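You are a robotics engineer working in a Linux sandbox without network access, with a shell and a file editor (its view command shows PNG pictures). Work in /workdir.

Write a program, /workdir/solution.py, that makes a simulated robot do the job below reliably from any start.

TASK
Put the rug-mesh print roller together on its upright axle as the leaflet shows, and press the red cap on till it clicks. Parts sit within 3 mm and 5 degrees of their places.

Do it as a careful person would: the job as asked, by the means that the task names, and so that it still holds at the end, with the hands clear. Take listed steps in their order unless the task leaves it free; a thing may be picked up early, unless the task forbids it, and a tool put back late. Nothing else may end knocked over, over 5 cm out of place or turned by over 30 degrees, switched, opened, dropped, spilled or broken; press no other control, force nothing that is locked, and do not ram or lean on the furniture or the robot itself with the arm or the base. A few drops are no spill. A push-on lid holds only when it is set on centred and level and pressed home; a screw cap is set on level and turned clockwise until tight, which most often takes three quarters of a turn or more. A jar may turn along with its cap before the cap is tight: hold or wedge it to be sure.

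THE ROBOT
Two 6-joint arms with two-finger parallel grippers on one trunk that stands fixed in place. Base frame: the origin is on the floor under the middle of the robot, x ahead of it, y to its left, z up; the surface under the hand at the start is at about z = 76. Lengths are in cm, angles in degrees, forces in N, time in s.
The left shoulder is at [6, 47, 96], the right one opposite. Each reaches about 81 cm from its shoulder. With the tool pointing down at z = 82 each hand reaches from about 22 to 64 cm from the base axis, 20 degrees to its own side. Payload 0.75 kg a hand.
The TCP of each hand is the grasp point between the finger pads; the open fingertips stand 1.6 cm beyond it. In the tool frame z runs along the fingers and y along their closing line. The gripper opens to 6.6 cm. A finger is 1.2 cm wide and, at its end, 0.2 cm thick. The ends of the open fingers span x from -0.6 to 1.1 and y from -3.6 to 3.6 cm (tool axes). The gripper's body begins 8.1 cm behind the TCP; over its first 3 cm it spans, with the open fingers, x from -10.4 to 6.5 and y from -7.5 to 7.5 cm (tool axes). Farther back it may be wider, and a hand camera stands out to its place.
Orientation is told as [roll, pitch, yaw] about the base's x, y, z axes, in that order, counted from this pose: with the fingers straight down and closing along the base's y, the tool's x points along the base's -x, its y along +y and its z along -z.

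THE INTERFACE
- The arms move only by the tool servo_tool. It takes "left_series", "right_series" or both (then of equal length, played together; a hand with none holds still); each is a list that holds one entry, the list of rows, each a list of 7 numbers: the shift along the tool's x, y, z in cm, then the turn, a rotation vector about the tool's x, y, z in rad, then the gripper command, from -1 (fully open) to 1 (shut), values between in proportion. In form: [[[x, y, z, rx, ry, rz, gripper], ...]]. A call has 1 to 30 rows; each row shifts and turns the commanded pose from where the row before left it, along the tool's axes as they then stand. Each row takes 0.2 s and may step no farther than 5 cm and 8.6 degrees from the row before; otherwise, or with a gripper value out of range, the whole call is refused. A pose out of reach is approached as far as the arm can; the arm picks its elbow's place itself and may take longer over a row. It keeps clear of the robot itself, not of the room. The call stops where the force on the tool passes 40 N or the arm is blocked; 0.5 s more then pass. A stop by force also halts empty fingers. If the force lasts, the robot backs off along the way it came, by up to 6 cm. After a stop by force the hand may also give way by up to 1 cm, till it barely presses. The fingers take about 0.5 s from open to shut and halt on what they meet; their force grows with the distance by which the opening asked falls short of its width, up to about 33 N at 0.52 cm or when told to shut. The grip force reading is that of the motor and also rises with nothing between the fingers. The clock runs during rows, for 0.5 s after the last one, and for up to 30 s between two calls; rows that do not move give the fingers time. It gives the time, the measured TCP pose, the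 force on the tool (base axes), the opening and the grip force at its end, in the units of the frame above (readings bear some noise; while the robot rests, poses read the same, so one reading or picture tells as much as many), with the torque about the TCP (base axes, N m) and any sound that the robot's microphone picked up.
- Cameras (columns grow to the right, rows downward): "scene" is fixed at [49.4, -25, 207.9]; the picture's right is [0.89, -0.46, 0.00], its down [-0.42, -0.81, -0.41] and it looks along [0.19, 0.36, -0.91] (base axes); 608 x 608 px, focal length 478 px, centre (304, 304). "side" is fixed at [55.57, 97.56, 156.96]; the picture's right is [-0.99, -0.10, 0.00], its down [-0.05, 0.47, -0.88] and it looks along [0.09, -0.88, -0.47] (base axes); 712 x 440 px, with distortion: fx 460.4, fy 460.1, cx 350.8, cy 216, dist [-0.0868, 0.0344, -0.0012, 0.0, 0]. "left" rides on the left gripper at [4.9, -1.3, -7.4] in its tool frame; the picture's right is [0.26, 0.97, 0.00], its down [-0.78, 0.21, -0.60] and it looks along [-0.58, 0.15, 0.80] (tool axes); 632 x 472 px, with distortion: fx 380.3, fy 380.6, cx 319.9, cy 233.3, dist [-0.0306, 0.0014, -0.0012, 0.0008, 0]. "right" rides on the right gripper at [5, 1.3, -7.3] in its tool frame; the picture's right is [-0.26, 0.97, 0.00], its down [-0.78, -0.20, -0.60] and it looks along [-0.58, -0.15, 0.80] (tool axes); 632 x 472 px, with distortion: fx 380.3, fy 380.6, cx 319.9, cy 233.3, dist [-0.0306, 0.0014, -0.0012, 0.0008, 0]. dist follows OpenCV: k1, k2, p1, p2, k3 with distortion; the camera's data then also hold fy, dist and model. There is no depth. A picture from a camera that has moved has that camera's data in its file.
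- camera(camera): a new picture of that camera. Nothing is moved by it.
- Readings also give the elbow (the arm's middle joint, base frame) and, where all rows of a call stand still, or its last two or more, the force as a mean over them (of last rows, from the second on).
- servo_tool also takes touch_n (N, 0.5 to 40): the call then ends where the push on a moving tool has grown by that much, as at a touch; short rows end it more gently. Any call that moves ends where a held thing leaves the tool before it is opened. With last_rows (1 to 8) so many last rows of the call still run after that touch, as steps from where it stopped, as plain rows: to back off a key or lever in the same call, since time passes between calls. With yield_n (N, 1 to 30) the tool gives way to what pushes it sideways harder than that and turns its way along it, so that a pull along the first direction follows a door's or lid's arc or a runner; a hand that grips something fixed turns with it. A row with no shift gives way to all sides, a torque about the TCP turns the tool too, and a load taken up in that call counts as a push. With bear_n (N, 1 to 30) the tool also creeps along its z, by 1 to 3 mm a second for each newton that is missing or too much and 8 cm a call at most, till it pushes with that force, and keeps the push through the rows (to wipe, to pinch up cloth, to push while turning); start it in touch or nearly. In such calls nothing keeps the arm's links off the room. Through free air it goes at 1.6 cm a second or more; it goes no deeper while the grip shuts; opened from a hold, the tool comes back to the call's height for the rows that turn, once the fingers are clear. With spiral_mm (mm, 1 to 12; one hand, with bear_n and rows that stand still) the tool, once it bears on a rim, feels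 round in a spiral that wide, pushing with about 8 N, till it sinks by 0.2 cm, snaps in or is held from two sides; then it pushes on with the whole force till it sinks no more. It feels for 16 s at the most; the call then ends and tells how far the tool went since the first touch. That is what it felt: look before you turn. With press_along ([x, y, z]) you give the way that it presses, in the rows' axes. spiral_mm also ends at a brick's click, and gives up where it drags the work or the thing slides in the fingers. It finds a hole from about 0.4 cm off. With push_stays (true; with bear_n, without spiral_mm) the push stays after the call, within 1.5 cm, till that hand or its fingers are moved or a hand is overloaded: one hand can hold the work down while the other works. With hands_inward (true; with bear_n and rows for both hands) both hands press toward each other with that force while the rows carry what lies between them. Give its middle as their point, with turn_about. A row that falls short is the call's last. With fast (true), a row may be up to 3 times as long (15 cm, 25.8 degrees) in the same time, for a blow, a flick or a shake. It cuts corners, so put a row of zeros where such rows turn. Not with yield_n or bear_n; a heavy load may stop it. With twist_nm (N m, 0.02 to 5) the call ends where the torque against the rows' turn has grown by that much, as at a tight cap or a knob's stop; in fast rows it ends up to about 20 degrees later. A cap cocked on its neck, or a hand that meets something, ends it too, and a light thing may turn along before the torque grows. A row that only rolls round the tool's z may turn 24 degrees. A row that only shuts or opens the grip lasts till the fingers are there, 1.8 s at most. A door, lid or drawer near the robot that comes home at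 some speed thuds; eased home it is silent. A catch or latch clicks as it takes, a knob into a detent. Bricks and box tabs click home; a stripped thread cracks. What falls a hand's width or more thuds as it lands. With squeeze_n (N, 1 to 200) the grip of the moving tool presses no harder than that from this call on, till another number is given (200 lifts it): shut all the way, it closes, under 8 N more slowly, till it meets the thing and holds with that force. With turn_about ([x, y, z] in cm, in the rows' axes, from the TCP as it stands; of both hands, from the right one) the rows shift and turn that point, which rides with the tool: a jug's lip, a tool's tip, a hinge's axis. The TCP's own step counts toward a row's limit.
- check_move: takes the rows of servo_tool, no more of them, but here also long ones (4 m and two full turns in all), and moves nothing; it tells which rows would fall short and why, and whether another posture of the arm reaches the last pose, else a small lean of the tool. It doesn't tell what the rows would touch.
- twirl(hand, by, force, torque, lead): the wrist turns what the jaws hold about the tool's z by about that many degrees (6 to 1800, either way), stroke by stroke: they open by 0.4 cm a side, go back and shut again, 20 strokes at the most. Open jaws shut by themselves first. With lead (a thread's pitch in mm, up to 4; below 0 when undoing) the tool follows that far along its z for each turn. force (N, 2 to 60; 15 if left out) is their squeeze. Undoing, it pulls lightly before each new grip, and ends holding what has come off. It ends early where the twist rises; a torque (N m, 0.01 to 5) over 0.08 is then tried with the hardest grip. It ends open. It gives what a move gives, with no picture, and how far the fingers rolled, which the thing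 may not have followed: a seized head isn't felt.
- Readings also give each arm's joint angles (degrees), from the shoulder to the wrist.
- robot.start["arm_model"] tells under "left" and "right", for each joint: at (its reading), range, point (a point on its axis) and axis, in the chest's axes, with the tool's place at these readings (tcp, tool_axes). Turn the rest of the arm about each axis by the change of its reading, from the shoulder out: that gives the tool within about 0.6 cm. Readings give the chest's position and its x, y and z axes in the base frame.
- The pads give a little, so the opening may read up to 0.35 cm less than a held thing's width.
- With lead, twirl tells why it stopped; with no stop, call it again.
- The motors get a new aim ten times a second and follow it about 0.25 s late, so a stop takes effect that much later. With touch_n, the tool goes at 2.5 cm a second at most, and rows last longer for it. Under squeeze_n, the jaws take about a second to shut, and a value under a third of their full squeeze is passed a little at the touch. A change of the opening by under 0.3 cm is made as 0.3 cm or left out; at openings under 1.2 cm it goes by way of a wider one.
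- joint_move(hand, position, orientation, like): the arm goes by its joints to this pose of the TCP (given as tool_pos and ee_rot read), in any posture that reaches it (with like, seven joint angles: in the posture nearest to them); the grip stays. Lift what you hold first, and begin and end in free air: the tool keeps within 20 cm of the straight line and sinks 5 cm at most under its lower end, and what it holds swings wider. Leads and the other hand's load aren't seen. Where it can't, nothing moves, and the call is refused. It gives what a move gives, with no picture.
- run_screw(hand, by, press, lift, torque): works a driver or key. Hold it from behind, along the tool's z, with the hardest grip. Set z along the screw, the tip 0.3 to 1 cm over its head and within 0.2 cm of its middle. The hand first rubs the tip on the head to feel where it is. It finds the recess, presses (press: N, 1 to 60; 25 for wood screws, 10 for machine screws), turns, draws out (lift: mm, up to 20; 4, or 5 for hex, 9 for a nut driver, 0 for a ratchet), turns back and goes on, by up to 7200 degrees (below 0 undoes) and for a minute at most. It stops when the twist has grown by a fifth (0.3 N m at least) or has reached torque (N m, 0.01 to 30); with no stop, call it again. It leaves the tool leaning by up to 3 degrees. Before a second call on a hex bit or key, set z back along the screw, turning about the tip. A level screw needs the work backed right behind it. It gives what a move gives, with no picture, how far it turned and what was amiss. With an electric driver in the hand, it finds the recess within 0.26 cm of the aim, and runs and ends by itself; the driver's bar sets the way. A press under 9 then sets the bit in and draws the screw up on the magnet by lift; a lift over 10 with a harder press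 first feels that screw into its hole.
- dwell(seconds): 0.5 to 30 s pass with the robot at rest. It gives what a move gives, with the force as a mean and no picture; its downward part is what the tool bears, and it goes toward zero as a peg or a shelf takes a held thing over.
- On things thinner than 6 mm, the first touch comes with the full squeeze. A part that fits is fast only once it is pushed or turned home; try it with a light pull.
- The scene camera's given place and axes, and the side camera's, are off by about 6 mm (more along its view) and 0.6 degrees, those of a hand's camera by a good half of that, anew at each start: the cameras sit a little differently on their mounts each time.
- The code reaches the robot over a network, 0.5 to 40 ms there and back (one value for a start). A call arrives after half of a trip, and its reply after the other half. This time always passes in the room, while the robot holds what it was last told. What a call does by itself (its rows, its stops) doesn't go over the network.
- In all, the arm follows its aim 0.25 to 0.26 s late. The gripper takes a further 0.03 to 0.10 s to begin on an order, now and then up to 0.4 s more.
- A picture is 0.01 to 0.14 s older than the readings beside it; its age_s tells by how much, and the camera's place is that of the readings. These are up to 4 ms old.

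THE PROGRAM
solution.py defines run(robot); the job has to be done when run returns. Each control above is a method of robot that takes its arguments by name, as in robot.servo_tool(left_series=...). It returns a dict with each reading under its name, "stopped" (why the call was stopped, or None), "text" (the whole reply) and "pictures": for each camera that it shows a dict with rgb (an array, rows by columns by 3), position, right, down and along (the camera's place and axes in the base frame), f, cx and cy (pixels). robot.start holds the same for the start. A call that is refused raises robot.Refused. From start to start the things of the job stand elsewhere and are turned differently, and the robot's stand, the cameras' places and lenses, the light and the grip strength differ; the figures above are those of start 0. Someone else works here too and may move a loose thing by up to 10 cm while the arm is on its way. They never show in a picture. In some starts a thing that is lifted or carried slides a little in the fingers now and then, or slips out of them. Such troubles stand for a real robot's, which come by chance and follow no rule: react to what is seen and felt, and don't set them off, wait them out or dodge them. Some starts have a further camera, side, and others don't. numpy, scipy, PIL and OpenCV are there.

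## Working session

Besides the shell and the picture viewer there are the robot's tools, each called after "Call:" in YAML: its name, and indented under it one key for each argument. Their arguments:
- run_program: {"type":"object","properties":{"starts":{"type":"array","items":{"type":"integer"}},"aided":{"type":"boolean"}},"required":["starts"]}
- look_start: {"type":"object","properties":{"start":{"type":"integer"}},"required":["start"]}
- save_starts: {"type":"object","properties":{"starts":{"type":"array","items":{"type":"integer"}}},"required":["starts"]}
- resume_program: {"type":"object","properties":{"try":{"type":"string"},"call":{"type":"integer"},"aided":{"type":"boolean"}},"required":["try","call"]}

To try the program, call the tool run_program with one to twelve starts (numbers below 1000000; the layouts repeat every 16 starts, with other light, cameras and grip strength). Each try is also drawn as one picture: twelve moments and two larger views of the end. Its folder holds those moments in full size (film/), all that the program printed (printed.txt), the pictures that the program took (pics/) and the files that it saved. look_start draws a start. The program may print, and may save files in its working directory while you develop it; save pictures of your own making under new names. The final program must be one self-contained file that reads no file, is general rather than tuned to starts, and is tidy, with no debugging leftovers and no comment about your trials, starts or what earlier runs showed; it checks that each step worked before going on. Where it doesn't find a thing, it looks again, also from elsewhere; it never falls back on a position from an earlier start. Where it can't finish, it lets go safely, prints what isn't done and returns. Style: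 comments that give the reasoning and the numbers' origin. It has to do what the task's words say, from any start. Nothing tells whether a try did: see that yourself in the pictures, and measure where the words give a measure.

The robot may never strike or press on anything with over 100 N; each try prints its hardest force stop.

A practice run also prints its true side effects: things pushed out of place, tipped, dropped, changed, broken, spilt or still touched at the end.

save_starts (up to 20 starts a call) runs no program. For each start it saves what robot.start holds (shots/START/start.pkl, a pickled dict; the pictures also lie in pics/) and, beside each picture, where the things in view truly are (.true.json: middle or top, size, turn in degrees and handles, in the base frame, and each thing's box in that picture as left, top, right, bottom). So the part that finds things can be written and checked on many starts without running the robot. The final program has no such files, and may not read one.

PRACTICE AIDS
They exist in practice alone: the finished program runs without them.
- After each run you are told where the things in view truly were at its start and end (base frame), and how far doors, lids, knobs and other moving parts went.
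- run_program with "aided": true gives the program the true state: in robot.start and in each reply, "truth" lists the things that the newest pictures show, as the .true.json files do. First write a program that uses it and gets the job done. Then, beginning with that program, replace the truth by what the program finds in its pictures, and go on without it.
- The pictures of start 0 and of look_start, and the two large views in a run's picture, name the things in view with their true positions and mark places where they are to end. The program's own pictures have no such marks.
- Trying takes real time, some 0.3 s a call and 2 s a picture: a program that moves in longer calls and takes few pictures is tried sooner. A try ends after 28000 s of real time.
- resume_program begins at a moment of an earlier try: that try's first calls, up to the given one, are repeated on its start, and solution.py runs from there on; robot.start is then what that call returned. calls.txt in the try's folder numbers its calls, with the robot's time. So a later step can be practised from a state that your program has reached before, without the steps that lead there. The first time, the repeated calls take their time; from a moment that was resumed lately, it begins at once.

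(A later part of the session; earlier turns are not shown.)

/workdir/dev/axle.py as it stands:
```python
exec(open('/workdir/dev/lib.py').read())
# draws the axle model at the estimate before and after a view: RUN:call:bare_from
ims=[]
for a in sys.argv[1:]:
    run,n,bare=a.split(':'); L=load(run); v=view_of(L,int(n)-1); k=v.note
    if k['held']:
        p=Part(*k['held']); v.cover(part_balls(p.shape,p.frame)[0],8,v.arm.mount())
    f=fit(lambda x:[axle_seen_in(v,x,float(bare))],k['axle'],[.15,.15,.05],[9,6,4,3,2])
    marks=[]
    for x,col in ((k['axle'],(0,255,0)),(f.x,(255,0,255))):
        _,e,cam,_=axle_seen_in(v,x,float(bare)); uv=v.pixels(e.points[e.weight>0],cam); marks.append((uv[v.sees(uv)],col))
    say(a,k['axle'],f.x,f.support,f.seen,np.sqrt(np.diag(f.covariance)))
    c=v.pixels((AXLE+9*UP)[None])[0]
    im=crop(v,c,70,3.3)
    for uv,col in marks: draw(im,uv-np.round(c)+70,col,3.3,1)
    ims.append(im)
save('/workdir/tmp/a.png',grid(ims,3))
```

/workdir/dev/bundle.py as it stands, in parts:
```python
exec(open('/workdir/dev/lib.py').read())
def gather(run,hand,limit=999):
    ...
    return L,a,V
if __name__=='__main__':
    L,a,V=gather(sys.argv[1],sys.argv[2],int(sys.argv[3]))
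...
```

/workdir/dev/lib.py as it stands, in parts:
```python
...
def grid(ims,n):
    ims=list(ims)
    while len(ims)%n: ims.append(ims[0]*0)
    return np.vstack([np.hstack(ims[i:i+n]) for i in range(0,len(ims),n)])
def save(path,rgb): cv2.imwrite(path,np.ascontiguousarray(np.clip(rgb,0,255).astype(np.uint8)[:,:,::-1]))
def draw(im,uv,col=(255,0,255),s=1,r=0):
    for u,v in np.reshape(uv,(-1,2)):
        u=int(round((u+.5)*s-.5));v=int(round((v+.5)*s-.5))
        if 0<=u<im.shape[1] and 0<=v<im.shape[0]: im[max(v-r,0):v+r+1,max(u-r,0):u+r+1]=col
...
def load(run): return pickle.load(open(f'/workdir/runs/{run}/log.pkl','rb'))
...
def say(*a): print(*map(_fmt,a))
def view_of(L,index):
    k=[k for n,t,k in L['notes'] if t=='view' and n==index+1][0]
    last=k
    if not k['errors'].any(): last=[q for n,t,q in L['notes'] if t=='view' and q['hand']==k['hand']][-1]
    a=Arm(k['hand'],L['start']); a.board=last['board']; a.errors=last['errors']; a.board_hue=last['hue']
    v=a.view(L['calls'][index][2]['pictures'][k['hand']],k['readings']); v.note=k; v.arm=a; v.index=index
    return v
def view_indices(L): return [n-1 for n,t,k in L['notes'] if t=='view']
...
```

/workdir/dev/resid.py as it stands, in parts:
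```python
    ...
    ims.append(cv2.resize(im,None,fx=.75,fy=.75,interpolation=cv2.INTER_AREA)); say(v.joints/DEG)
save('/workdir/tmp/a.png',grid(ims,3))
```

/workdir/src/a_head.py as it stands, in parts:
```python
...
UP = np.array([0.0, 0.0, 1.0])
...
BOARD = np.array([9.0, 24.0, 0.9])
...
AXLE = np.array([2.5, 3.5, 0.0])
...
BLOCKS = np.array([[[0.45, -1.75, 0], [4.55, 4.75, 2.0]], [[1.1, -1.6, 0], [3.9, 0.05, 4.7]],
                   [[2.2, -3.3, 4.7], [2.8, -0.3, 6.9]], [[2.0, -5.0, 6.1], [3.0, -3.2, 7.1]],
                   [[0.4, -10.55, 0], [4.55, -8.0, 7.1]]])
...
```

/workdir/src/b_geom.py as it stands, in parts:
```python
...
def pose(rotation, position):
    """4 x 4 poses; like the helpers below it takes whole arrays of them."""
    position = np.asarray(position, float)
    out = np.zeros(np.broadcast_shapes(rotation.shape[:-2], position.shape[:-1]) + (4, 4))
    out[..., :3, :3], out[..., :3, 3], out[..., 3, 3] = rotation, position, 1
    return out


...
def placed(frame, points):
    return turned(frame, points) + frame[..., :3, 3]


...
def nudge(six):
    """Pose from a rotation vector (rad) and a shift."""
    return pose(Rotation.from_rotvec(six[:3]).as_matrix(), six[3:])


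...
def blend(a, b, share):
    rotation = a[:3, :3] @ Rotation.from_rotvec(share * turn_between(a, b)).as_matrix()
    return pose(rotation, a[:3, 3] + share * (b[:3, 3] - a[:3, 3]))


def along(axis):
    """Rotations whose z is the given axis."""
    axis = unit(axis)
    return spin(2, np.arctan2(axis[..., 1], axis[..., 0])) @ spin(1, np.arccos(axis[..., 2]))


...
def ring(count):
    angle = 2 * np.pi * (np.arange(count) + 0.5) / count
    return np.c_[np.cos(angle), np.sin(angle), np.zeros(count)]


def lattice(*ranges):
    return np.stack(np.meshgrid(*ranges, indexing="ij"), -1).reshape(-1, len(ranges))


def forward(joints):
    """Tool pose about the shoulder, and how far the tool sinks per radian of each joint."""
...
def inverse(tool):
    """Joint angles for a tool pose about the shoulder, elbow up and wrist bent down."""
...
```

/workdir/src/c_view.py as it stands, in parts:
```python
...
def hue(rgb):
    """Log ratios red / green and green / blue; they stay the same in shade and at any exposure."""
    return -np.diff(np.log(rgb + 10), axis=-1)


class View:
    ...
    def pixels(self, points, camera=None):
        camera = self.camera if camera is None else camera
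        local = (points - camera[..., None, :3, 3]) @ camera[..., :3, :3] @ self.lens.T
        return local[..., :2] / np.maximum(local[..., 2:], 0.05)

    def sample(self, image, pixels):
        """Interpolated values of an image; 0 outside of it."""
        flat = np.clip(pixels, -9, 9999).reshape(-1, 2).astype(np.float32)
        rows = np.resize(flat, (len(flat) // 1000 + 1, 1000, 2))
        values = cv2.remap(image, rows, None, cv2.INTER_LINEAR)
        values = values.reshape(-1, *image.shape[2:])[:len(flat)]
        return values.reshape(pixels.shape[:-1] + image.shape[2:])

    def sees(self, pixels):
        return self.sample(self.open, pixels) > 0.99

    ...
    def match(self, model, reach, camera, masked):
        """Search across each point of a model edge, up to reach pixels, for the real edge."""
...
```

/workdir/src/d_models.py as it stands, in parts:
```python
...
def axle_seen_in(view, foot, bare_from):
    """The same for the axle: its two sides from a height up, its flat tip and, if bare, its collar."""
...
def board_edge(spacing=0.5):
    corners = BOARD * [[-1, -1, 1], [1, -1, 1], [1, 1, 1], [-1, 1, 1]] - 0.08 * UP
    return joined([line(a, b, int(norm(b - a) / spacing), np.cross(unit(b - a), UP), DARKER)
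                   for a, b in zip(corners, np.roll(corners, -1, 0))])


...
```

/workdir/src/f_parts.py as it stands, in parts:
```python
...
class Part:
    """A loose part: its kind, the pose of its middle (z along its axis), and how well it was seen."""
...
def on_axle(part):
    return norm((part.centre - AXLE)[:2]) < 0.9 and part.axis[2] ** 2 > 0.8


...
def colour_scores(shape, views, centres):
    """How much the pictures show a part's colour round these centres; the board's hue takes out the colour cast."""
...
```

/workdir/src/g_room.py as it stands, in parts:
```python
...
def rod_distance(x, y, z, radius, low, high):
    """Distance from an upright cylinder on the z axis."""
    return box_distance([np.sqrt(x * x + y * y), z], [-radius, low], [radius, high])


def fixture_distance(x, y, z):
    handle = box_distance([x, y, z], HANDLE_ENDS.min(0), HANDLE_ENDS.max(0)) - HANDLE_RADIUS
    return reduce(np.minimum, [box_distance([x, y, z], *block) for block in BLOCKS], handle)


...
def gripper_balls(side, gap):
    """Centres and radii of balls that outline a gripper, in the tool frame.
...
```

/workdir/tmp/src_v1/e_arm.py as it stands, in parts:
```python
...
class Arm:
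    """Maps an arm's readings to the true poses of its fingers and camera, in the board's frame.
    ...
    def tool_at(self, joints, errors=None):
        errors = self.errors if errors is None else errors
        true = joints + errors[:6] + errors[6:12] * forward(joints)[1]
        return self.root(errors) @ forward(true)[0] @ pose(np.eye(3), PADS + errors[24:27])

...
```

```bash
cd /workdir && python dev/bundle.py 010_start7 right 44; python dev/bundle.py 010_start5 right 44;  python dev/bundle.py 010_start5 left 60 | cut -c1-16,55-
```

```text
[-0.29 -0.18 -0.30 0.76 0.36 0.65 0.00 -0.01 -0.14 0.09 0.17 0.00 -0.06 0.42 -0.44 -0.03 -0.04 0.00 -0.04 0.75 0.14 -0.22 0.01 0.73 0.11 0.09 -0.23]
[-0.32 -0.13 -0.39 0.76 0.33 0.62 0.00 -0.02 0.03 0.15 0.11 0.00 0.16 0.34 -0.47 -0.07 -0.05 -0.04 0.02 0.58 0.10 -0.19 0.02 0.74 -0.06 0.28 -0.03]
33 121 0.94 0.95 dq [-0.05 0.05 0.03 0.03 -0.03 -0.07] lead [0.18 -0.02 -1.23 0.22 -0.06 0.19] d [0.01 -0.01 -0.06] d8 [-0.01 -0.02 -0.00]
36 142 0.94 0.94 dq [-0.01 -0.02 -0.01 0.03 0.01 -0.00] lead [-0.39 -0.44 -1.04 0.11 0.35 -0.42] d [-0.01 0.01 0.03] d8 [-0.02 -0.02 0.01]
39 218 0.87 0.87 dq [-0.09 -0.09 0.07 0.02 0.04 -0.14] lead [-0.35 -1.43 -0.33 0.26 -0.07 -0.49] d [-0.02 -0.07 0.04] d8 [-0.03 -0.04 0.00]
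42 181 0.91 0.92 dq [-0.13 0.00 0.05 0.07 -0.05 -0.21] lead [0.31 -1.45 -0.27 -0.11 -0.11 0.47] d [0.02 -0.02 -0.02] d8 [-0.02 -0.02 -0.00]
45 165 0.83 0.84 dq [0.02 0.10 -0.04 -0.08 -0.02 0.06] lead [0.16 -0.31 -0.95 -0.42 -0.29 0.55] d [0.02 0.02 -0.03] d8 [0.00 -0.00 -0.00]
48 77 0.86 0.89 dq [-0.03 -0.00 -0.00 -0.01 0.00 0.01] lead [-0.18 -0.44 -1.13 0.07 -0.04 -0.33] d [0.03 -0.02 0.00] d8 [0.00 -0.02 0.00]
51 106 0.95 0.97 dq [-0.04 -0.07 0.02 0.00 0.08 0.02] lead [-0.19 -2.14 -0.24 0.16 -0.26 -0.21] d [0.01 -0.06 0.04] d8 [-0.01 -0.04 0.00]
54 87 0.94 0.97 dq [-0.03 -0.05 0.05 0.03 0.03 0.06] lead [0.29 -1.90 -0.19 -0.15 -0.47 0.42] d [0.01 -0.04 0.02] d8 [-0.01 -0.03 0.01]
57 93 0.91 0.91 dq [-0.00 0.01 -0.02 0.04 -0.01 0.01] lead [0.08 -0.55 -0.86 -0.12 0.06 0.04] d [-0.00 0.01 -0.01] d8 [0.00 -0.01 0.02]
60 90 0.92 0.93 dq [-0.00 -0.04 0.02 0.01 0.05 0.05] lead [-0.25 -0.58 -0.89 0.30 0.04 -0.24] d [-0.01 -0.02 0.03] d8 [-0.02 -0.02 0.02]
65 61 0.93 0.98 dq [-0.01 0.03 -0.02 0.04 -0.01 0.00] lead [-0.13 -1.17 0.04 0.32 -0.61 -0.36] d [0.00 0.00 -0.03] d8 [-0.02 -0.02 0.03]
74 74 0.62 0.94 dq [-0.05 0.14 -0.11 0.09 -0.14 -0.05] lead [-0.17 -2.17 -0.41 0.02 -0.24 -0.04] d [0.06 0.04 -0.07] d8 [-0.01 -0.03 0.02]
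77 74 0.67 1.00 dq [-0.02 -0.04 0.02 -0.01 0.06 -0.02] lead [0.22 -0.47 -0.70 0.21 -0.12 -0.47] d [0.00 -0.04 0.02] d8 [-0.01 -0.04 0.00]
81 76 0.62 0.99 dq [-0.02 -0.06 0.03 0.01 0.09 -0.01] lead [-0.29 -0.36 -1.26 0.17 -0.11 -0.37] d [-0.01 -0.04 0.04] d8 [-0.01 -0.04 0.00]
93 62 0.60 1.00 dq [-0.03 -0.01 -0.01 0.01 -0.00 0.02] lead [-0.09 -0.38 0.56 -0.01 -0.16 -0.50] d [0.02 -0.01 0.01] d8 [-0.01 -0.04 0.01]
96 49 0.97 0.97 dq [0.00 0.00 0.01 0.02 0.01 0.02] lead [-0.34 -0.27 -0.72 0.43 0.14 -0.22] d [-0.01 0.00 -0.01] d8 [-0.01 -0.07 -0.01]
[0.14 -0.64 -0.12 -0.63 0.36 -0.52 0.00 0.12 0.78 -0.81 -0.15 0.00 -0.01 1.56 0.21 0.80 0.22 0.52 1.27 0.10 0.13 -0.31 -0.89 -0.06 -0.21 -0.24 0.22]
[0.19 -1.07 0.08 -0.57 0.45 -0.47 0.00 0.32 0.54 -0.70 -0.54 0.00 -0.13 0.95 0.29 0.95 0.21 0.28 1.37 0.27 0.17 -0.34 -0.87 -0.06 -0.16 0.38 0.53]
33 113 0.94 0.98 dq [0.10 -0.04 -0.00 -0.13 0.03 0.09] lead [0.02 -0.04 -1.65 0.12 0.52 0.52] d [-0.02 0.00 0.03] d8 [0.03 0.04 -0.00]
36 153 0.89 0.91 dq [0.10 -0.01 -0.03 -0.06 0.05 0.17] lead [-0.39 -0.58 -0.32 0.07 -0.14 -0.47] d [-0.02 0.02 0.02] d8 [0.02 0.01 -0.01]
39 248 0.89 0.91 dq [0.16 -0.08 0.02 -0.17 0.00 0.17] lead [-0.15 -1.57 -0.32 0.15 0.03 -0.34] d [-0.04 0.03 0.01] d8 [0.01 0.02 0.04]
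42 168 0.86 0.90 dq [0.25 -0.01 -0.04 -0.18 0.07 0.24] lead [0.16 -1.64 -0.08 -0.19 0.02 0.45] d [-0.09 0.05 0.02] d8 [-0.02 0.01 -0.02]
45 180 0.64 0.85 dq [-0.40 0.13 -0.05 0.33 -0.05 -0.29] lead [-0.13 -0.11 -1.70 -0.27 0.25 0.21] d [0.22 -0.13 -0.25] d8 [0.10 -0.06 -0.12]
48 84 0.49 0.59 dq [0.19 -0.05 0.01 -0.22 0.09 -0.36] lead [0.00 -0.46 -0.35 0.05 -0.09 -0.37] d [-0.12 0.08 0.07] d8 [0.09 0.06 -0.07]
51 111 0.81 0.85 dq [0.06 -0.07 0.05 -0.11 -0.06 -0.00] lead [-0.23 -1.85 -0.45 0.55 -0.03 -0.63] d [-0.02 0.02 0.05] d8 [0.03 0.09 -0.00]
54 106 0.63 0.72 dq [0.12 -0.12 0.13 -0.14 -0.04 0.20] lead [0.14 -0.55 -1.16 -0.28 0.12 0.42] d [-0.08 0.02 0.05] d8 [0.07 0.08 -0.04]
57 83 0.76 0.83 dq [-0.03 0.04 0.04 -0.02 0.02 0.09] lead [-0.21 -0.66 -0.93 -0.25 -0.01 0.49] d [0.03 -0.05 -0.07] d8 [0.08 0.09 -0.02]
60 124 0.82 0.90 dq [0.05 0.05 0.01 -0.07 -0.10 0.08] lead [-0.07 -2.09 -0.16 0.06 -0.19 -0.29] d [0.02 0.04 -0.06] d8 [0.03 0.08 0.05]
[-0.02 -0.72 0.75 0.49 0.00 0.20 0.05 -0.02 0.59 -0.07 0.09 0.89 -0.41 -0.52 0.23 0.95 -0.66 -0.43 0.16 0.01]
[0.00 0.04 0.36 0.06 0.00 -0.21 0.31 0.00 0.56 -0.10 0.35 0.69 -0.10 -0.48 0.17 0.92 -0.67 0.14 -0.31 -0.17]
8 98 0.93 0.96 dead [-0.11 -0.47 -0.90 -0.08 0.06 -0.41] d [-0.02 -0.04 0.03] d8 [0.03 -0.08 0.00]
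11 127 0.88 0.93] lead [0.32 -0.77 -0.51 0.02 -0.16 0.09] d [-0.04 -0.03 0.06] d8 [-0.02 -0.04 0.03]
14 215 0.91 0.93] lead [0.30 -1.60 -0.14 -0.32 -0.02 0.60] d [0.01 0.00 0.02] d8 [0.05 0.02 0.00]
17 164 0.78 0.90lead [-0.31 -1.48 -0.05 0.30 -0.03 -0.54] d [0.07 0.00 -0.01] d8 [0.05 -0.06 0.04]
20 161 0.76 0.821] lead [-0.06 -0.57 -0.88 0.16 -0.05 -0.19] d [-0.05 -0.09 0.07] d8 [-0.06 -0.19 0.09]
23 115 0.71 0.92lead [0.27 -1.88 0.14 -0.42 -0.23 0.59] d [0.03 0.02 0.09] d8 [0.03 -0.03 0.03]
26 70 0.71 0.77  lead [-0.06 -0.58 -0.73 -0.01 -0.08 -0.09] d [-0.02 -0.10 0.04] d8 [-0.01 -0.15 0.07]
29 70 0.56 0.71 ] lead [0.41 -1.90 0.11 -0.24 -0.27 0.43] d [0.03 -0.00 0.04] d8 [-0.01 -0.11 0.06]
64 87 0.83 0.85 lead [-0.18 -0.56 -1.00 -0.02 0.21 0.32] d [-0.01 -0.01 0.00] d8 [0.00 0.01 0.03]
67 64 0.81 0.78 lead [-0.10 -1.02 0.44 0.26 -0.55 -0.20] d [-0.00 0.00 -0.01] d8 [-0.03 -0.12 0.09]
71 42 0.29 0.80 lead [-0.20 -0.66 -0.14 -0.03 -0.01 0.25] d [0.02 0.00 0.04] d8 [-0.07 -0.10 0.07]
81 56 0.91 0.99  lead [-0.24 -2.82 -0.13 -0.06 -0.82 -0.34] d [0.01 -0.00 0.01] d8 [-0.03 -0.09 0.07]
84 87 0.59 0.96  lead [0.31 -0.46 -0.08 -0.47 0.12 0.30] d [-0.02 -0.06 0.06] d8 [0.03 0.06 -0.04]
88 81 0.67 0.99 lead [0.28 -0.35 -0.34 -0.42 0.19 0.27] d [-0.01 -0.04 0.05] d8 [0.02 0.06 -0.03]
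102 79 0.80 0.93 lead [-0.46 -0.37 -0.73 -0.39 0.15 0.08] d [-0.01 0.00 0.04] d8 [-0.00 0.05 -0.03]
122 116 0.63 0.6 lead [-0.29 -1.89 -0.01 0.18 -0.20 -0.45] d [0.03 0.09 0.03] d8 [-0.01 -0.03 0.02]
125 44 0.81 0.86 lead [-0.18 -0.60 -0.71 0.11 -0.12 0.01] d [-0.01 0.01 -0.02] d8 [-0.05 -0.18 0.06]
128 120 0.80 0.8 lead [0.12 -1.16 -1.08 0.08 0.11 -0.11] d [0.02 0.13 0.00] d8 [-0.02 -0.03 0.02]
131 48 0.77 0.79ead [-0.14 -0.58 -0.79 0.09 -0.05 -0.29] d [0.00 0.01 -0.01] d8 [-0.02 -0.14 0.04]
136 42 0.84 0.850] lead [0.36 -0.44 -0.18 -0.28 -0.01 0.37] d [0.01 0.00 0.01] d8 [-0.03 -0.08 0.03]
151 34 0.55 0.991] lead [-0.22 -1.96 -1.15 0.36 0.26 -0.53] d [0.01 0.00 0.01] d8 [-0.01 -0.07 0.03]
154 45 0.49 0.9603] lead [0.23 -0.83 0.28 0.04 -0.53 0.18] d [0.00 -0.04 0.05] d8 [0.02 -0.07 0.06]
158 42 0.52 0.911] lead [0.12 -0.62 -0.95 0.16 -0.22 0.01] d [0.01 0.00 0.00] d8 [0.01 -0.08 0.06]
169 41 0.53 0.953] lead [-0.19 -0.78 0.17 0.17 -0.58 -0.30] d [0.01 0.00 0.01] d8 [-0.00 -0.08 0.06]
189 113 0.81 0.8] lead [0.37 -1.92 0.16 -0.62 -0.30 0.74] d [-0.03 0.04 0.05] d8 [0.01 -0.02 0.02]
192 56 0.80 0.83ead [-0.24 -0.50 -0.78 0.29 -0.09 -0.46] d [-0.01 0.00 -0.02] d8 [-0.04 -0.17 0.06]
195 172 0.73 0.7 lead [0.13 -1.80 0.09 0.17 0.03 0.05] d [-0.01 0.02 0.00] d8 [-0.01 -0.07 0.06]
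198 132 0.77 0.91] lead [-0.32 -0.47 -0.82 0.36 0.10 -0.52] d [-0.06 -0.07 0.04] d8 [-0.04 -0.17 0.06]
203 92 0.50 0.56lead [0.46 -0.58 0.12 -0.29 -0.31 0.41] d [0.04 -0.00 -0.08] d8 [-0.03 -0.13 0.07]
215 93 0.60 0.80 lead [0.23 -2.12 -0.46 0.07 -0.35 -0.02] d [0.02 -0.02 -0.01] d8 [-0.02 -0.12 0.07]
218 42 0.51 0.99ead [-0.08 -0.61 0.01 0.04 -0.10 0.13] d [-0.01 0.00 -0.01] d8 [0.02 -0.07 0.05]
225 41 0.52 0.99 lead [0.07 -0.76 0.18 -0.06 -0.21 0.12] d [0.00 0.01 -0.01] d8 [-0.00 -0.08 0.06]
240 41 0.50 1.002] lead [0.29 -0.55 0.32 0.05 -0.17 0.19] d [0.02 0.00 0.02] d8 [-0.01 -0.08 0.06]
243 46 0.61 1.00] lead [0.19 -0.60 -0.05 0.18 -0.10 -0.20] d [0.00 -0.00 0.00] d8 [0.02 -0.08 0.06]
249 39 0.57 0.99 lead [0.09 -0.54 -0.79 0.26 0.06 -0.00] d [0.01 0.01 -0.01] d8 [0.00 -0.09 0.06]
261 39 0.53 0.99 lead [0.03 -0.62 -0.90 0.30 0.16 -0.09] d [0.00 -0.00 0.01] d8 [-0.01 -0.09 0.06]
275 114 0.78 0.8 lead [0.09 -2.12 0.15 0.23 -0.25 -0.25] d [-0.02 0.08 0.08] d8 [0.01 -0.02 0.02]
278 59 0.76 0.82] lead [-0.22 -0.76 -0.45 0.27 -0.34 -0.27] d [0.01 -0.00 0.02] d8 [-0.04 -0.17 0.06]
281 52 0.97 0.98] lead [0.27 -0.75 0.29 -0.14 -0.27 0.26] d [-0.01 -0.01 0.00] d8 [-0.05 -0.02 -0.01]
284 59 0.95 0.99lead [-0.24 -0.77 0.44 0.33 -0.34 -0.43] d [-0.01 0.00 -0.02] d8 [-0.04 -0.13 0.01]
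288 34 0.98 0.99ead [0.20 -0.83 0.56 0.42 -0.75 -0.28] d [-0.00 -0.00 -0.00] d8 [-0.07 -0.12 0.00]
297 0 0.00 0.00 d [-0.01 -2.36 -0.38 0.17 -0.15 0.00] d [0.00 0.00 0.00] d8 [-0.04 -0.11 0.00]
300 39 0.53 0.99] lead [0.27 -0.80 0.22 0.04 -0.29 -0.00] d [0.00 -0.00 0.00] d8 [0.00 -0.08 0.06]
305 41 0.53 0.99 lead [0.00 -0.73 0.24 0.09 -0.38 -0.19] d [0.01 -0.00 0.01] d8 [-0.01 -0.08 0.06]
318 42 0.44 0.95 lead [-0.03 -0.55 0.09 0.15 -0.62 -0.07] d [0.02 -0.00 0.03] d8 [-0.02 -0.08 0.06]
331 110 0.55 0.8 lead [0.36 -2.06 0.28 -0.41 -0.20 0.50] d [-0.10 0.18 0.09] d8 [0.04 -0.01 0.02]
334 64 0.39 0.84lead [-0.40 -0.76 -0.30 0.59 -0.40 -0.80] d [-0.00 0.15 -0.09] d8 [-0.02 -0.16 0.06]
337 60 0.35 0.84 lead [-0.28 -0.57 -0.15 0.02 0.19 -0.02] d [-0.14 0.16 0.29] d8 [-0.00 -0.04 0.12]
340 94 0.65 0.98 lead [-0.35 -0.94 0.46 0.24 -0.26 -0.44] d [-0.29 0.08 0.10] d8 [-0.07 -0.15 0.15]
344 40 0.58 0.97] lead [0.01 -0.78 0.19 0.33 -0.24 -0.38] d [0.05 -0.00 -0.13] d8 [-0.08 -0.10 0.13]
353 48 0.73 0.87 lead [0.10 -2.66 0.11 0.09 -0.16 0.25] d [0.04 -0.03 -0.05] d8 [-0.05 -0.11 0.14]
356 78 0.72 0.77 lead [-0.24 -0.72 0.41 0.57 -0.50 -0.80] d [0.00 0.03 -0.05] d8 [0.00 -0.11 0.06]
360 80 0.57 0.74 lead [0.08 -0.82 0.49 0.37 -0.58 -0.46] d [-0.02 0.02 -0.07] d8 [-0.01 -0.11 0.06]
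373 73 0.35 0.62] lead [-0.03 -0.72 0.52 0.04 -0.82 0.15] d [-0.04 -0.01 -0.05] d8 [-0.02 -0.11 0.06]
383 111 0.69 0.9] lead [-0.03 -2.13 -0.28 0.01 -0.43 0.18] d [-0.08 0.18 0.09] d8 [0.05 -0.00 0.02]
386 99 0.54 0.77 lead [-0.47 -0.62 -0.52 0.36 0.01 -0.44] d [-0.08 0.11 0.05] d8 [-0.02 -0.16 0.06]
```

```bash
cd /workdir && cat > dev/over.py <<'E'
exec(open('/workdir/dev/lib.py').read())
ims=[]; rim=board_edge(); Ls={}
for a in sys.argv[1:]:
    run,n=a.split(':'); L=Ls.get(run) or load(run); Ls={run:L}; v=view_of(L,int(n)-1)
    uv=v.pixels(rim.points); im=v.rgb.clip(0,255).astype(np.uint8); draw(im,uv[v.sees(uv)],(0,0,255),1,1)
    _,e,cam,_=axle_seen_in(v,v.note['axle'],2.65); draw(im,v.pixels(e.points,cam),(255,0,255))
    for lo,hi in BLOCKS[[0,1,4]]:
        for p in lattice(*[[a,b] for a,b in zip(lo,hi)]):
            if p[2]>0: draw(im,v.pixels(p[None]),(0,255,0),1,1)
    cv2.putText(im,a,(5,465),0,.6,(255,255,0),2); ims.append(im); print(a,L['calls'][int(n)-1][2]['pictures'][v.note['hand']].get('age_s'))
save('/workdir/tmp/a.png',grid(ims,2 if len(ims)<=4 else 3))
E
python dev/over.py 010_start7:60 010_start7:77 010_start7:81 010_start7:93
```

```text
010_start7:60 0.041
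010_start7:77 0.047
010_start7:81 0.045
010_start7:93 0.037
```

View /workdir/tmp/a.png

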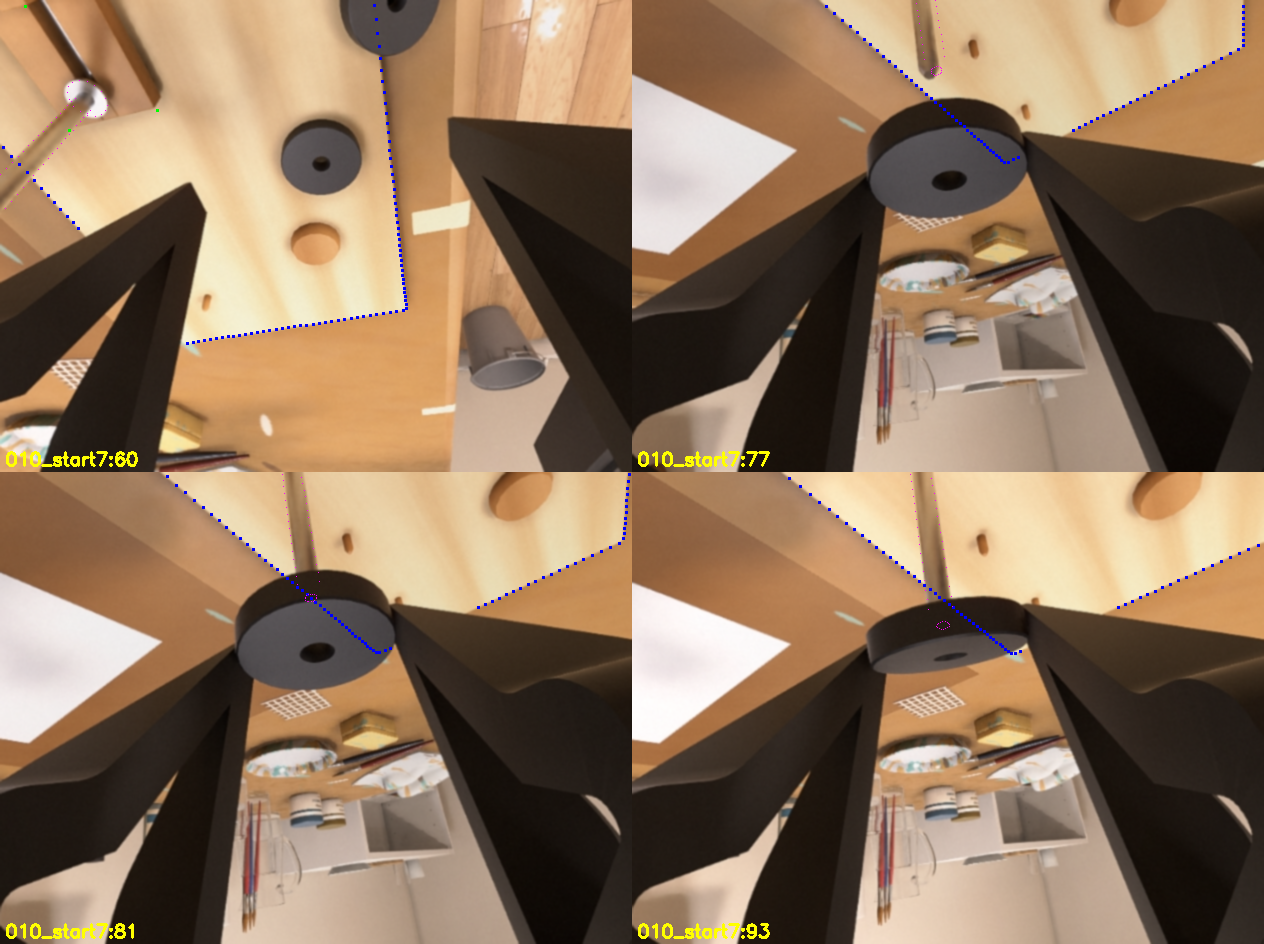

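```bash
cd /workdir && cat > dev/near.py <<'E'
exec(open('/workdir/dev/lib.py').read())
run=sys.argv[1]; lo,hi=int(sys.argv[2]),int(sys.argv[3]); L=load(run)
N=[(n,k) for n,t,k in L['notes'] if t=='view']
for n,t,k in L['notes']:
    if t=='aim' and lo<=n<=hi:
        h=k['hand']; kk=[q for m,q in N if q['hand']==h and m<=n][-1]
        a=Arm(h,L['start']); a.board=kk['board']; a.errors=kk['errors']; r=L['calls'][n-1][2]
        T=a.tool_at(k['joints']); c,rad=gripper_balls(a.side,round(r[h+'_finger_gap'],1)); P=placed(T,c)
        d=rod_distance(P[:,0]-2.5,P[:,1]-3.5,P[:,2],.3,0,11.26)-rad; f=fixture_distance(*P.T)-rad
        say(n,h,L['calls'][n-1][0],T[:3,3],'z',T[:3,2],'axle',d.min(),c[d.argmin()],'tip in tool',placed(inv(T),AXLE+11.26*UP),'fix',f.min(),'F',np.array(r[h+'_contact_force']))
E
python dev/near.py 010_start7 58 78
```

```text
58 right servo_tool [-6.27 4.21 10.67] z [-0.00 0.13 -0.99] axle 3.38 [1.32 -5.21 -2.40] tip in tool [0.97 -8.73 -0.70] fix 6.69 F [-8.00 -15.40 -1.00]
59 right servo_tool [-6.26 4.22 10.68] z [-0.00 0.13 -0.99] axle 3.38 [1.32 -5.21 -2.40] tip in tool [0.98 -8.72 -0.69] fix 6.70 F [-9.10 -14.40 0.10]
61 right servo_tool [-6.31 4.23 10.69] z [-0.01 0.13 -0.99] axle 3.99 [1.32 -4.56 -2.40] tip in tool [1.00 -8.77 -0.72] fix 7.15 F [-9.30 -14.70 -0.60]
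62 right servo_tool [-5.86 8.65 11.02] z [0.24 0.42 -0.87] axle 5.07 [0.26 -4.56 -2.40] tip in tool [0.11 -9.81 -0.37] fix 8.67 F [7.80 15.60 -2.70]
63 right servo_tool [-5.72 8.71 5.62] z [0.24 0.42 -0.88] axle 3.44 [-2.76 -5.55 -5.90] tip in tool [-2.43 -9.72 -5.11] fix 4.80 F [0.80 1.30 3.50]
64 right servo_tool [-5.87 8.60 5.53] z [0.24 0.41 -0.88] axle 3.46 [-2.15 -7.04 -8.55] tip in tool [-2.54 -9.79 -5.16] fix 4.82 F [-3.40 -5.80 1.40]
66 right servo_tool [-5.93 8.40 4.03] z [0.24 0.42 -0.88] axle 2.79 [-2.15 -7.04 -8.55] tip in tool [-3.50 -9.75 -6.32] fix 4.10 F [1.20 0.70 3.70]
67 right servo_tool [-6.06 8.27 2.96] z [0.24 0.40 -0.88] axle 2.61 [-2.15 -7.04 -8.55] tip in tool [-4.07 -9.79 -7.23] fix 3.77 F [-5.90 -12.00 3.50]
68 right servo_tool [-5.97 8.46 2.72] z [0.24 0.41 -0.88] axle 2.49 [-2.15 -7.04 -8.55] tip in tool [-4.01 -9.82 -7.54] fix 3.69 F [-6.00 -11.90 3.40]
69 right servo_tool [-5.88 8.60 2.67] z [0.24 0.41 -0.88] axle 2.43 [-2.15 -7.04 -8.55] tip in tool [-3.97 -9.80 -7.63] fix 3.63 F [1.40 2.30 3.70]
70 right servo_tool [-5.85 8.63 2.62] z [0.24 0.42 -0.88] axle 2.42 [-2.15 -7.04 -8.55] tip in tool [-4.00 -9.78 -7.68] fix 4.25 F [-2.30 -3.30 2.90]
71 right servo_tool [-5.90 8.60 3.27] z [0.23 0.40 -0.89] axle 2.38 [-2.15 -7.04 -8.55] tip in tool [-3.56 -9.79 -7.19] fix 4.53 F [-3.40 -7.10 -1.70]
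72 right servo_tool [-5.98 8.75 4.48] z [0.22 0.39 -0.90] axle 2.78 [-2.15 -7.04 -8.55] tip in tool [-2.78 -9.93 -6.26] fix 5.11 F [-1.10 0.70 -5.70]
73 right servo_tool [-5.88 8.63 10.90] z [0.24 0.42 -0.87] axle 5.71 [0.29 -4.22 -3.40] tip in tool [0.11 -9.82 -0.44] fix 9.00 F [7.30 15.10 -2.90]
75 right servo_tool [2.30 2.77 17.12] z [0.19 0.45 -0.87] axle 4.50 [0.48 1.90 1.60] tip in tool [2.21 0.11 5.47] fix 9.10 F [0.70 1.30 -4.90]
76 right servo_tool [2.41 3.00 15.77] z [0.19 0.46 -0.87] axle 3.25 [0.48 1.90 1.60] tip in tool [1.80 0.10 4.16] fix 7.94 F [-3.60 -5.20 1.80]
78 right servo_tool [2.43 3.20 15.13] z [0.18 0.45 -0.87] axle 2.73 [0.48 1.90 1.60] tip in tool [1.63 0.04 3.52] fix 7.45 F [-10.90 -11.40 -0.70]
```

```bash
cd /workdir && python dev/axle.py 010_start7:48:2.65 010_start7:51:2.65 010_start7:54:2.65 010_start7:57:2.65 010_start7:60:2.65 010_start7:65:2.65 010_start7:74:2.65 010_start7:81:2.65 010_start7:96:2.65; cat > dev/path.py <<'E'
exec(open('/workdir/dev/lib.py').read())
run=sys.argv[1]; L=load(run); lim=float(sys.argv[2])
N=[(n,k) for n,t,k in L['notes'] if t=='view']; prev={}
for n,t,k in L['notes']:
    if t!='aim': continue
    h=k['hand']; c=L['calls'][n-1]; q0=prev.get(h); prev[h]=k
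    K=[q for m,q in N if q['hand']==h and m>=n and q['errors'].any()]
    if c[0]!='servo_tool' or not K or q0 is None: continue
    a=Arm(h,L['start']); a.board=K[0]['board']; a.errors=K[0]['errors']
    T=forward(q0['aim'])[0]; P=[T]
    for row in c[1][h+'_series'][0]:
        T2=T@nudge(np.r_[row[3:6],row[:3]]); P+=[blend(T,T2,.5),T2]; T=T2
    q=inverse(np.array(P)); q=q-np.linspace(q0['aim']-q0['joints'],k['aim']-k['joints'],len(q))
    cc,rad=gripper_balls(a.side,round(c[2][h+'_finger_gap'],1)); W=placed(a.tool_at(q)[:,None],cc)
    d=(np.minimum(rod_distance(W[...,0]-2.5,W[...,1]-3.5,W[...,2],.3,0,11.26),fixture_distance(*np.moveaxis(W,-1,0)))-rad)
    if d.min()<lim and len(q)>7: say(n,h,len(q)//2,d.min(),int(d.min(1).argmin()//2),cc[d.min(0).argmin()])
E
python dev/path.py 010_start7 3
```

```text
010_start7:48:2.65 [2.50 3.50 0.00] [2.53 3.52 0.01] [0.87] [81.00] [0.05 0.02 0.05]
010_start7:51:2.65 [2.50 3.50 0.00] [2.53 3.52 0.01] [0.94] [82.00] [0.02 0.05 0.05]
010_start7:54:2.65 [2.50 3.50 0.00] [2.56 3.52 0.02] [0.91] [82.00] [0.04 0.04 0.04]
010_start7:57:2.65 [2.49 3.48 -0.00] [2.49 3.47 -0.00] [0.40] [10.00] [0.15 0.04 0.05]
010_start7:60:2.65 [2.49 3.48 -0.00] [2.51 3.47 -0.00] [0.75] [49.00] [0.05 0.02 0.05]
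010_start7:65:2.65 [2.49 3.48 -0.00] [2.56 3.49 0.01] [0.89] [3.00] [0.11 0.04 0.05]
010_start7:74:2.65 [2.49 3.48 -0.00] [2.59 3.46 0.01] [0.73] [15.00] [0.07 0.02 0.05]
010_start7:81:2.65 [2.80 3.62 0.02] [2.77 3.63 0.02] [0.85] [25.00] [0.07 0.12 0.05]
010_start7:96:2.65 [2.80 3.62 0.02] [2.91 3.58 0.02] [0.21] [26.00] [0.06 0.14 0.05]
70 right 8 2.42 8 [-2.15 -7.04 -8.55]
73 right 6 2.78 0 [-2.15 -7.04 -8.55]
75 right 6 2.38 3 [0.48 -2.15 1.60]
94 right 8 1.39 0 [0.56 1.94 1.20]
```

View /workdir/tmp/a.png

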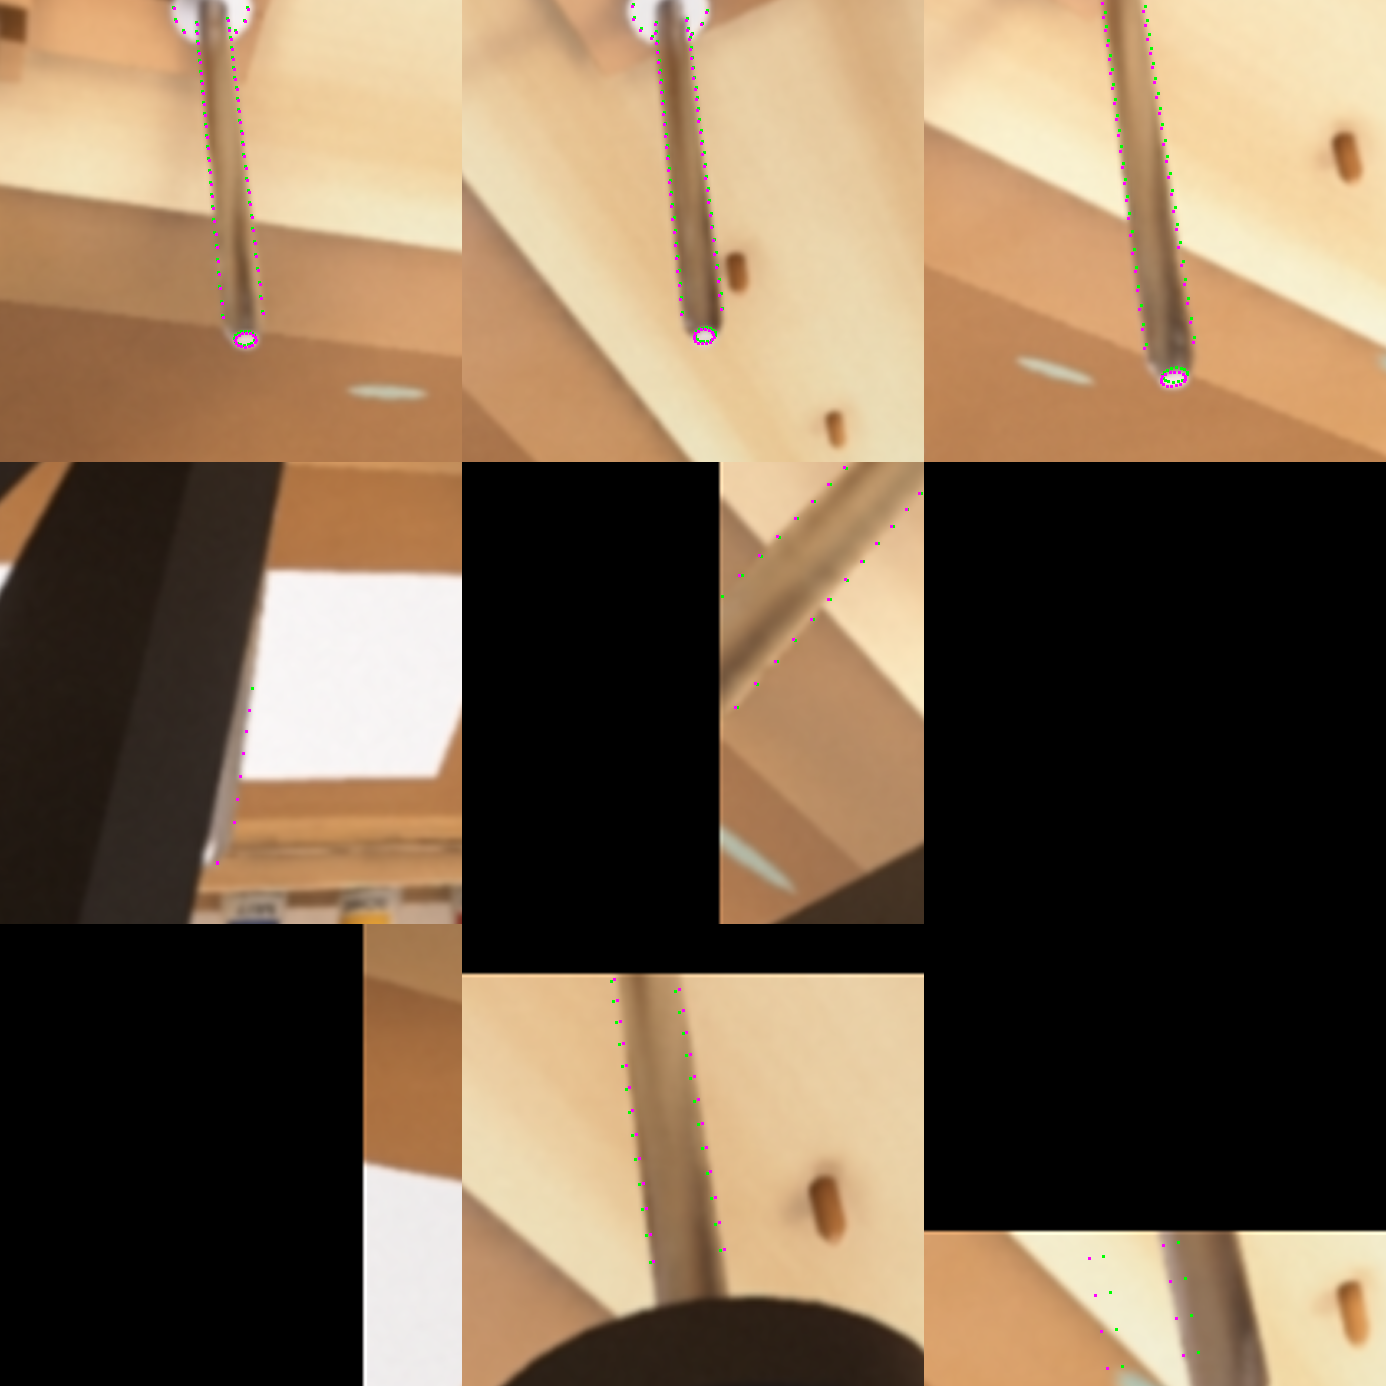

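```bash
cd /workdir && cat > dev/hues.py <<'E'
exec(open('/workdir/dev/lib.py').read())
import re
def inspected(run):
    out=[]
    for l in open(f'/workdir/runs/{run}/notes.txt'):
        m=re.match(r'\s*(\d+) inspect (\w+) (\w+) \[(.*?)\] \[(.*?)\]',l)
        if m: out.append((int(m[1]),m[2],Part(m[3],pose(along(np.array(m[5].split(),float)),np.array(m[4].split(),float)))))
    return out
if __name__=='__main__':
  for run in sys.argv[1:]:
    L=load(run); I=view_indices(L); done=set()
    for n,h,p in inspected(run):
        if (h,p.kind,on_axle(p)) in done: continue
        done.add((h,p.kind,on_axle(p))); k=I.index(n-1); V=[view_of(L,i) for i in I[k-1:k+1]]
        rgb=[];brd=[]
        for v in V:
            spread=ring(12)@v.camera[:3,:3].T*.5*p.shape.radius; spread[:,2]*=min(1,p.shape.half/p.shape.radius)
            rgb.append(v.sample(cv2.GaussianBlur(v.rgb,(0,0),2.5),v.pixels(p.centre+spread)))
            at=v.pixels(lattice(np.arange(-8,9.),np.arange(-23,24.),BOARD[2:])); brd.append(v.sample(v.rgb,at[v.sees(at)]))
        rgb=np.concatenate(rgb); brd=np.concatenate(brd)
        say(run[4:],h[0],p.kind,'A' if on_axle(p) else '-','rgb',np.median(rgb,0).astype(int).tolist(),'hue',np.median(hue(rgb),0),'rel',np.median(hue(rgb),0)-V[0].board_hue,'board',V[0].board_hue,np.median(brd,0).astype(int).tolist(),'score',colour_scores(p.shape,V,p.centre))
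E
python dev/hues.py 010_start0 010_start3 010_start5 010_start7 010_start14 | sort -k3,3 -s
```

```text
start0 r cap - rgb (216 77 62) hue [0.95 0.19] rel [0.78 -0.08] board [0.17 0.27] (216 176 134) score 0.70
start0 r cap A rgb (188 65 51) hue [0.99 0.20] rel [0.82 -0.08] board [0.17 0.27] (252 214 160) score 0.69
start5 l cap - rgb (166 56 40) hue [1.00 0.28] rel [0.79 -0.06] board [0.22 0.33] (207 159 106) score 0.76
start5 l cap A rgb (243 89 69) hue [0.94 0.23] rel [0.72 -0.11] board [0.22 0.33] (207 160 117) score 0.71
start14 r cap - rgb (241 75 53) hue [1.07 0.29] rel [1.01 -0.01] board [0.06 0.30] (254 239 171) score 0.48
start0 l core - rgb (118 71 35) hue [0.46 0.58] rel [0.29 0.31] board [0.17 0.28] (172 139 101) score 0.55
start0 l core A rgb (121 70 32) hue [0.48 0.63] rel [0.31 0.35] board [0.17 0.28] (168 136 99) score 0.78
start3 r core - rgb (103 62 29) hue [0.42 0.58] rel [0.29 0.33] board [0.13 0.25] (186 161 124) score 0.48
start3 r core A rgb (109 66 31) hue [0.44 0.61] rel [0.31 0.37] board [0.13 0.25] (192 167 128) score 0.78
start5 l core - rgb (205 130 61) hue [0.46 0.67] rel [0.24 0.34] board [0.22 0.33] (210 159 110) score 0.55
start5 l core A rgb (163 94 42) hue [0.51 0.69] rel [0.29 0.36] board [0.22 0.33] (204 154 106) score 0.75
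start14 r core - rgb (169 96 45) hue [0.52 0.67] rel [0.50 0.37] board [0.02 0.30] (254 225 158) score 0.19
start14 r core A rgb (129 71 30) hue [0.53 0.70] rel [0.48 0.39] board [0.05 0.31] (254 228 160) score 0.30
start0 l disc - rgb (60 57 57) hue [0.05 -0.00] rel [-0.13 -0.28] board [0.17 0.28] (155 121 89) score 0.78
start0 l disc A rgb (57 53 53) hue [0.05 -0.00] rel [-0.12 -0.28] board [0.17 0.28] (172 136 102) score 0.69
start3 l disc - rgb (72 69 69) hue [0.03 -0.01] rel [-0.13 -0.28] board [0.16 0.27] (198 166 121) score 0.76
start3 l disc A rgb (51 48 48) hue [0.05 0.01] rel [-0.12 -0.27] board [0.16 0.27] (162 133 99) score 0.70
start5 l disc - rgb (64 55 49) hue [0.13 0.09] rel [-0.08 -0.24] board [0.22 0.33] (196 147 105) score 0.76
start5 l disc A rgb (60 52 47) hue [0.11 0.08] rel [-0.11 -0.25] board [0.22 0.33] (182 140 97) score 0.71
start7 r disc - rgb (91 85 87) hue [0.06 -0.02] rel [-0.07 -0.26] board [0.13 0.24] (237 205 159) score 0.73
start14 l disc - rgb (77 72 68) hue [0.06 0.05] rel [-0.09 -0.25] board [0.14 0.30] (219 189 134) score 0.77
start14 l disc A rgb (73 69 64) hue [0.04 0.06] rel [-0.10 -0.25] board [0.14 0.30] (185 152 107) score 0.68
start14 r disc - rgb (120 112 105) hue [0.06 0.06] rel [0.04 -0.24] board [0.03 0.30] (254 230 162) score 0.27
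start14 r disc A rgb (128 119 111) hue [0.07 0.06] rel [0.04 -0.24] board [0.03 0.30] (254 253 183) score 0.22
start0 l sleeve - rgb (88 100 88) hue [-0.17 0.11] rel [-0.34 -0.16] board [0.17 0.28] (183 150 110) score 0.38
start0 l sleeve A rgb (110 114 97) hue [-0.03 0.17] rel [-0.20 -0.10] board [0.17 0.28] (173 141 104) score 0.62
start3 r sleeve - rgb (84 96 88) hue [-0.20 0.11] rel [-0.33 -0.14] board [0.13 0.25] (190 163 123) score 0.23
start5 l sleeve - rgb (128 130 99) hue [-0.12 0.16] rel [-0.34 -0.17] board [0.22 0.33] (194 151 104) score 0.48
start5 l sleeve A rgb (139 147 114) hue [0.02 0.22] rel [-0.20 -0.11] board [0.22 0.33] (202 155 110) score 0.68
start14 l sleeve - rgb (95 110 87) hue [-0.10 0.21] rel [-0.23 -0.09] board [0.14 0.30] (196 167 119) score 0.31
start14 l sleeve A rgb (104 101 74) hue [0.03 0.25] rel [-0.11 -0.05] board [0.14 0.30] (184 151 111) score 0.46
```

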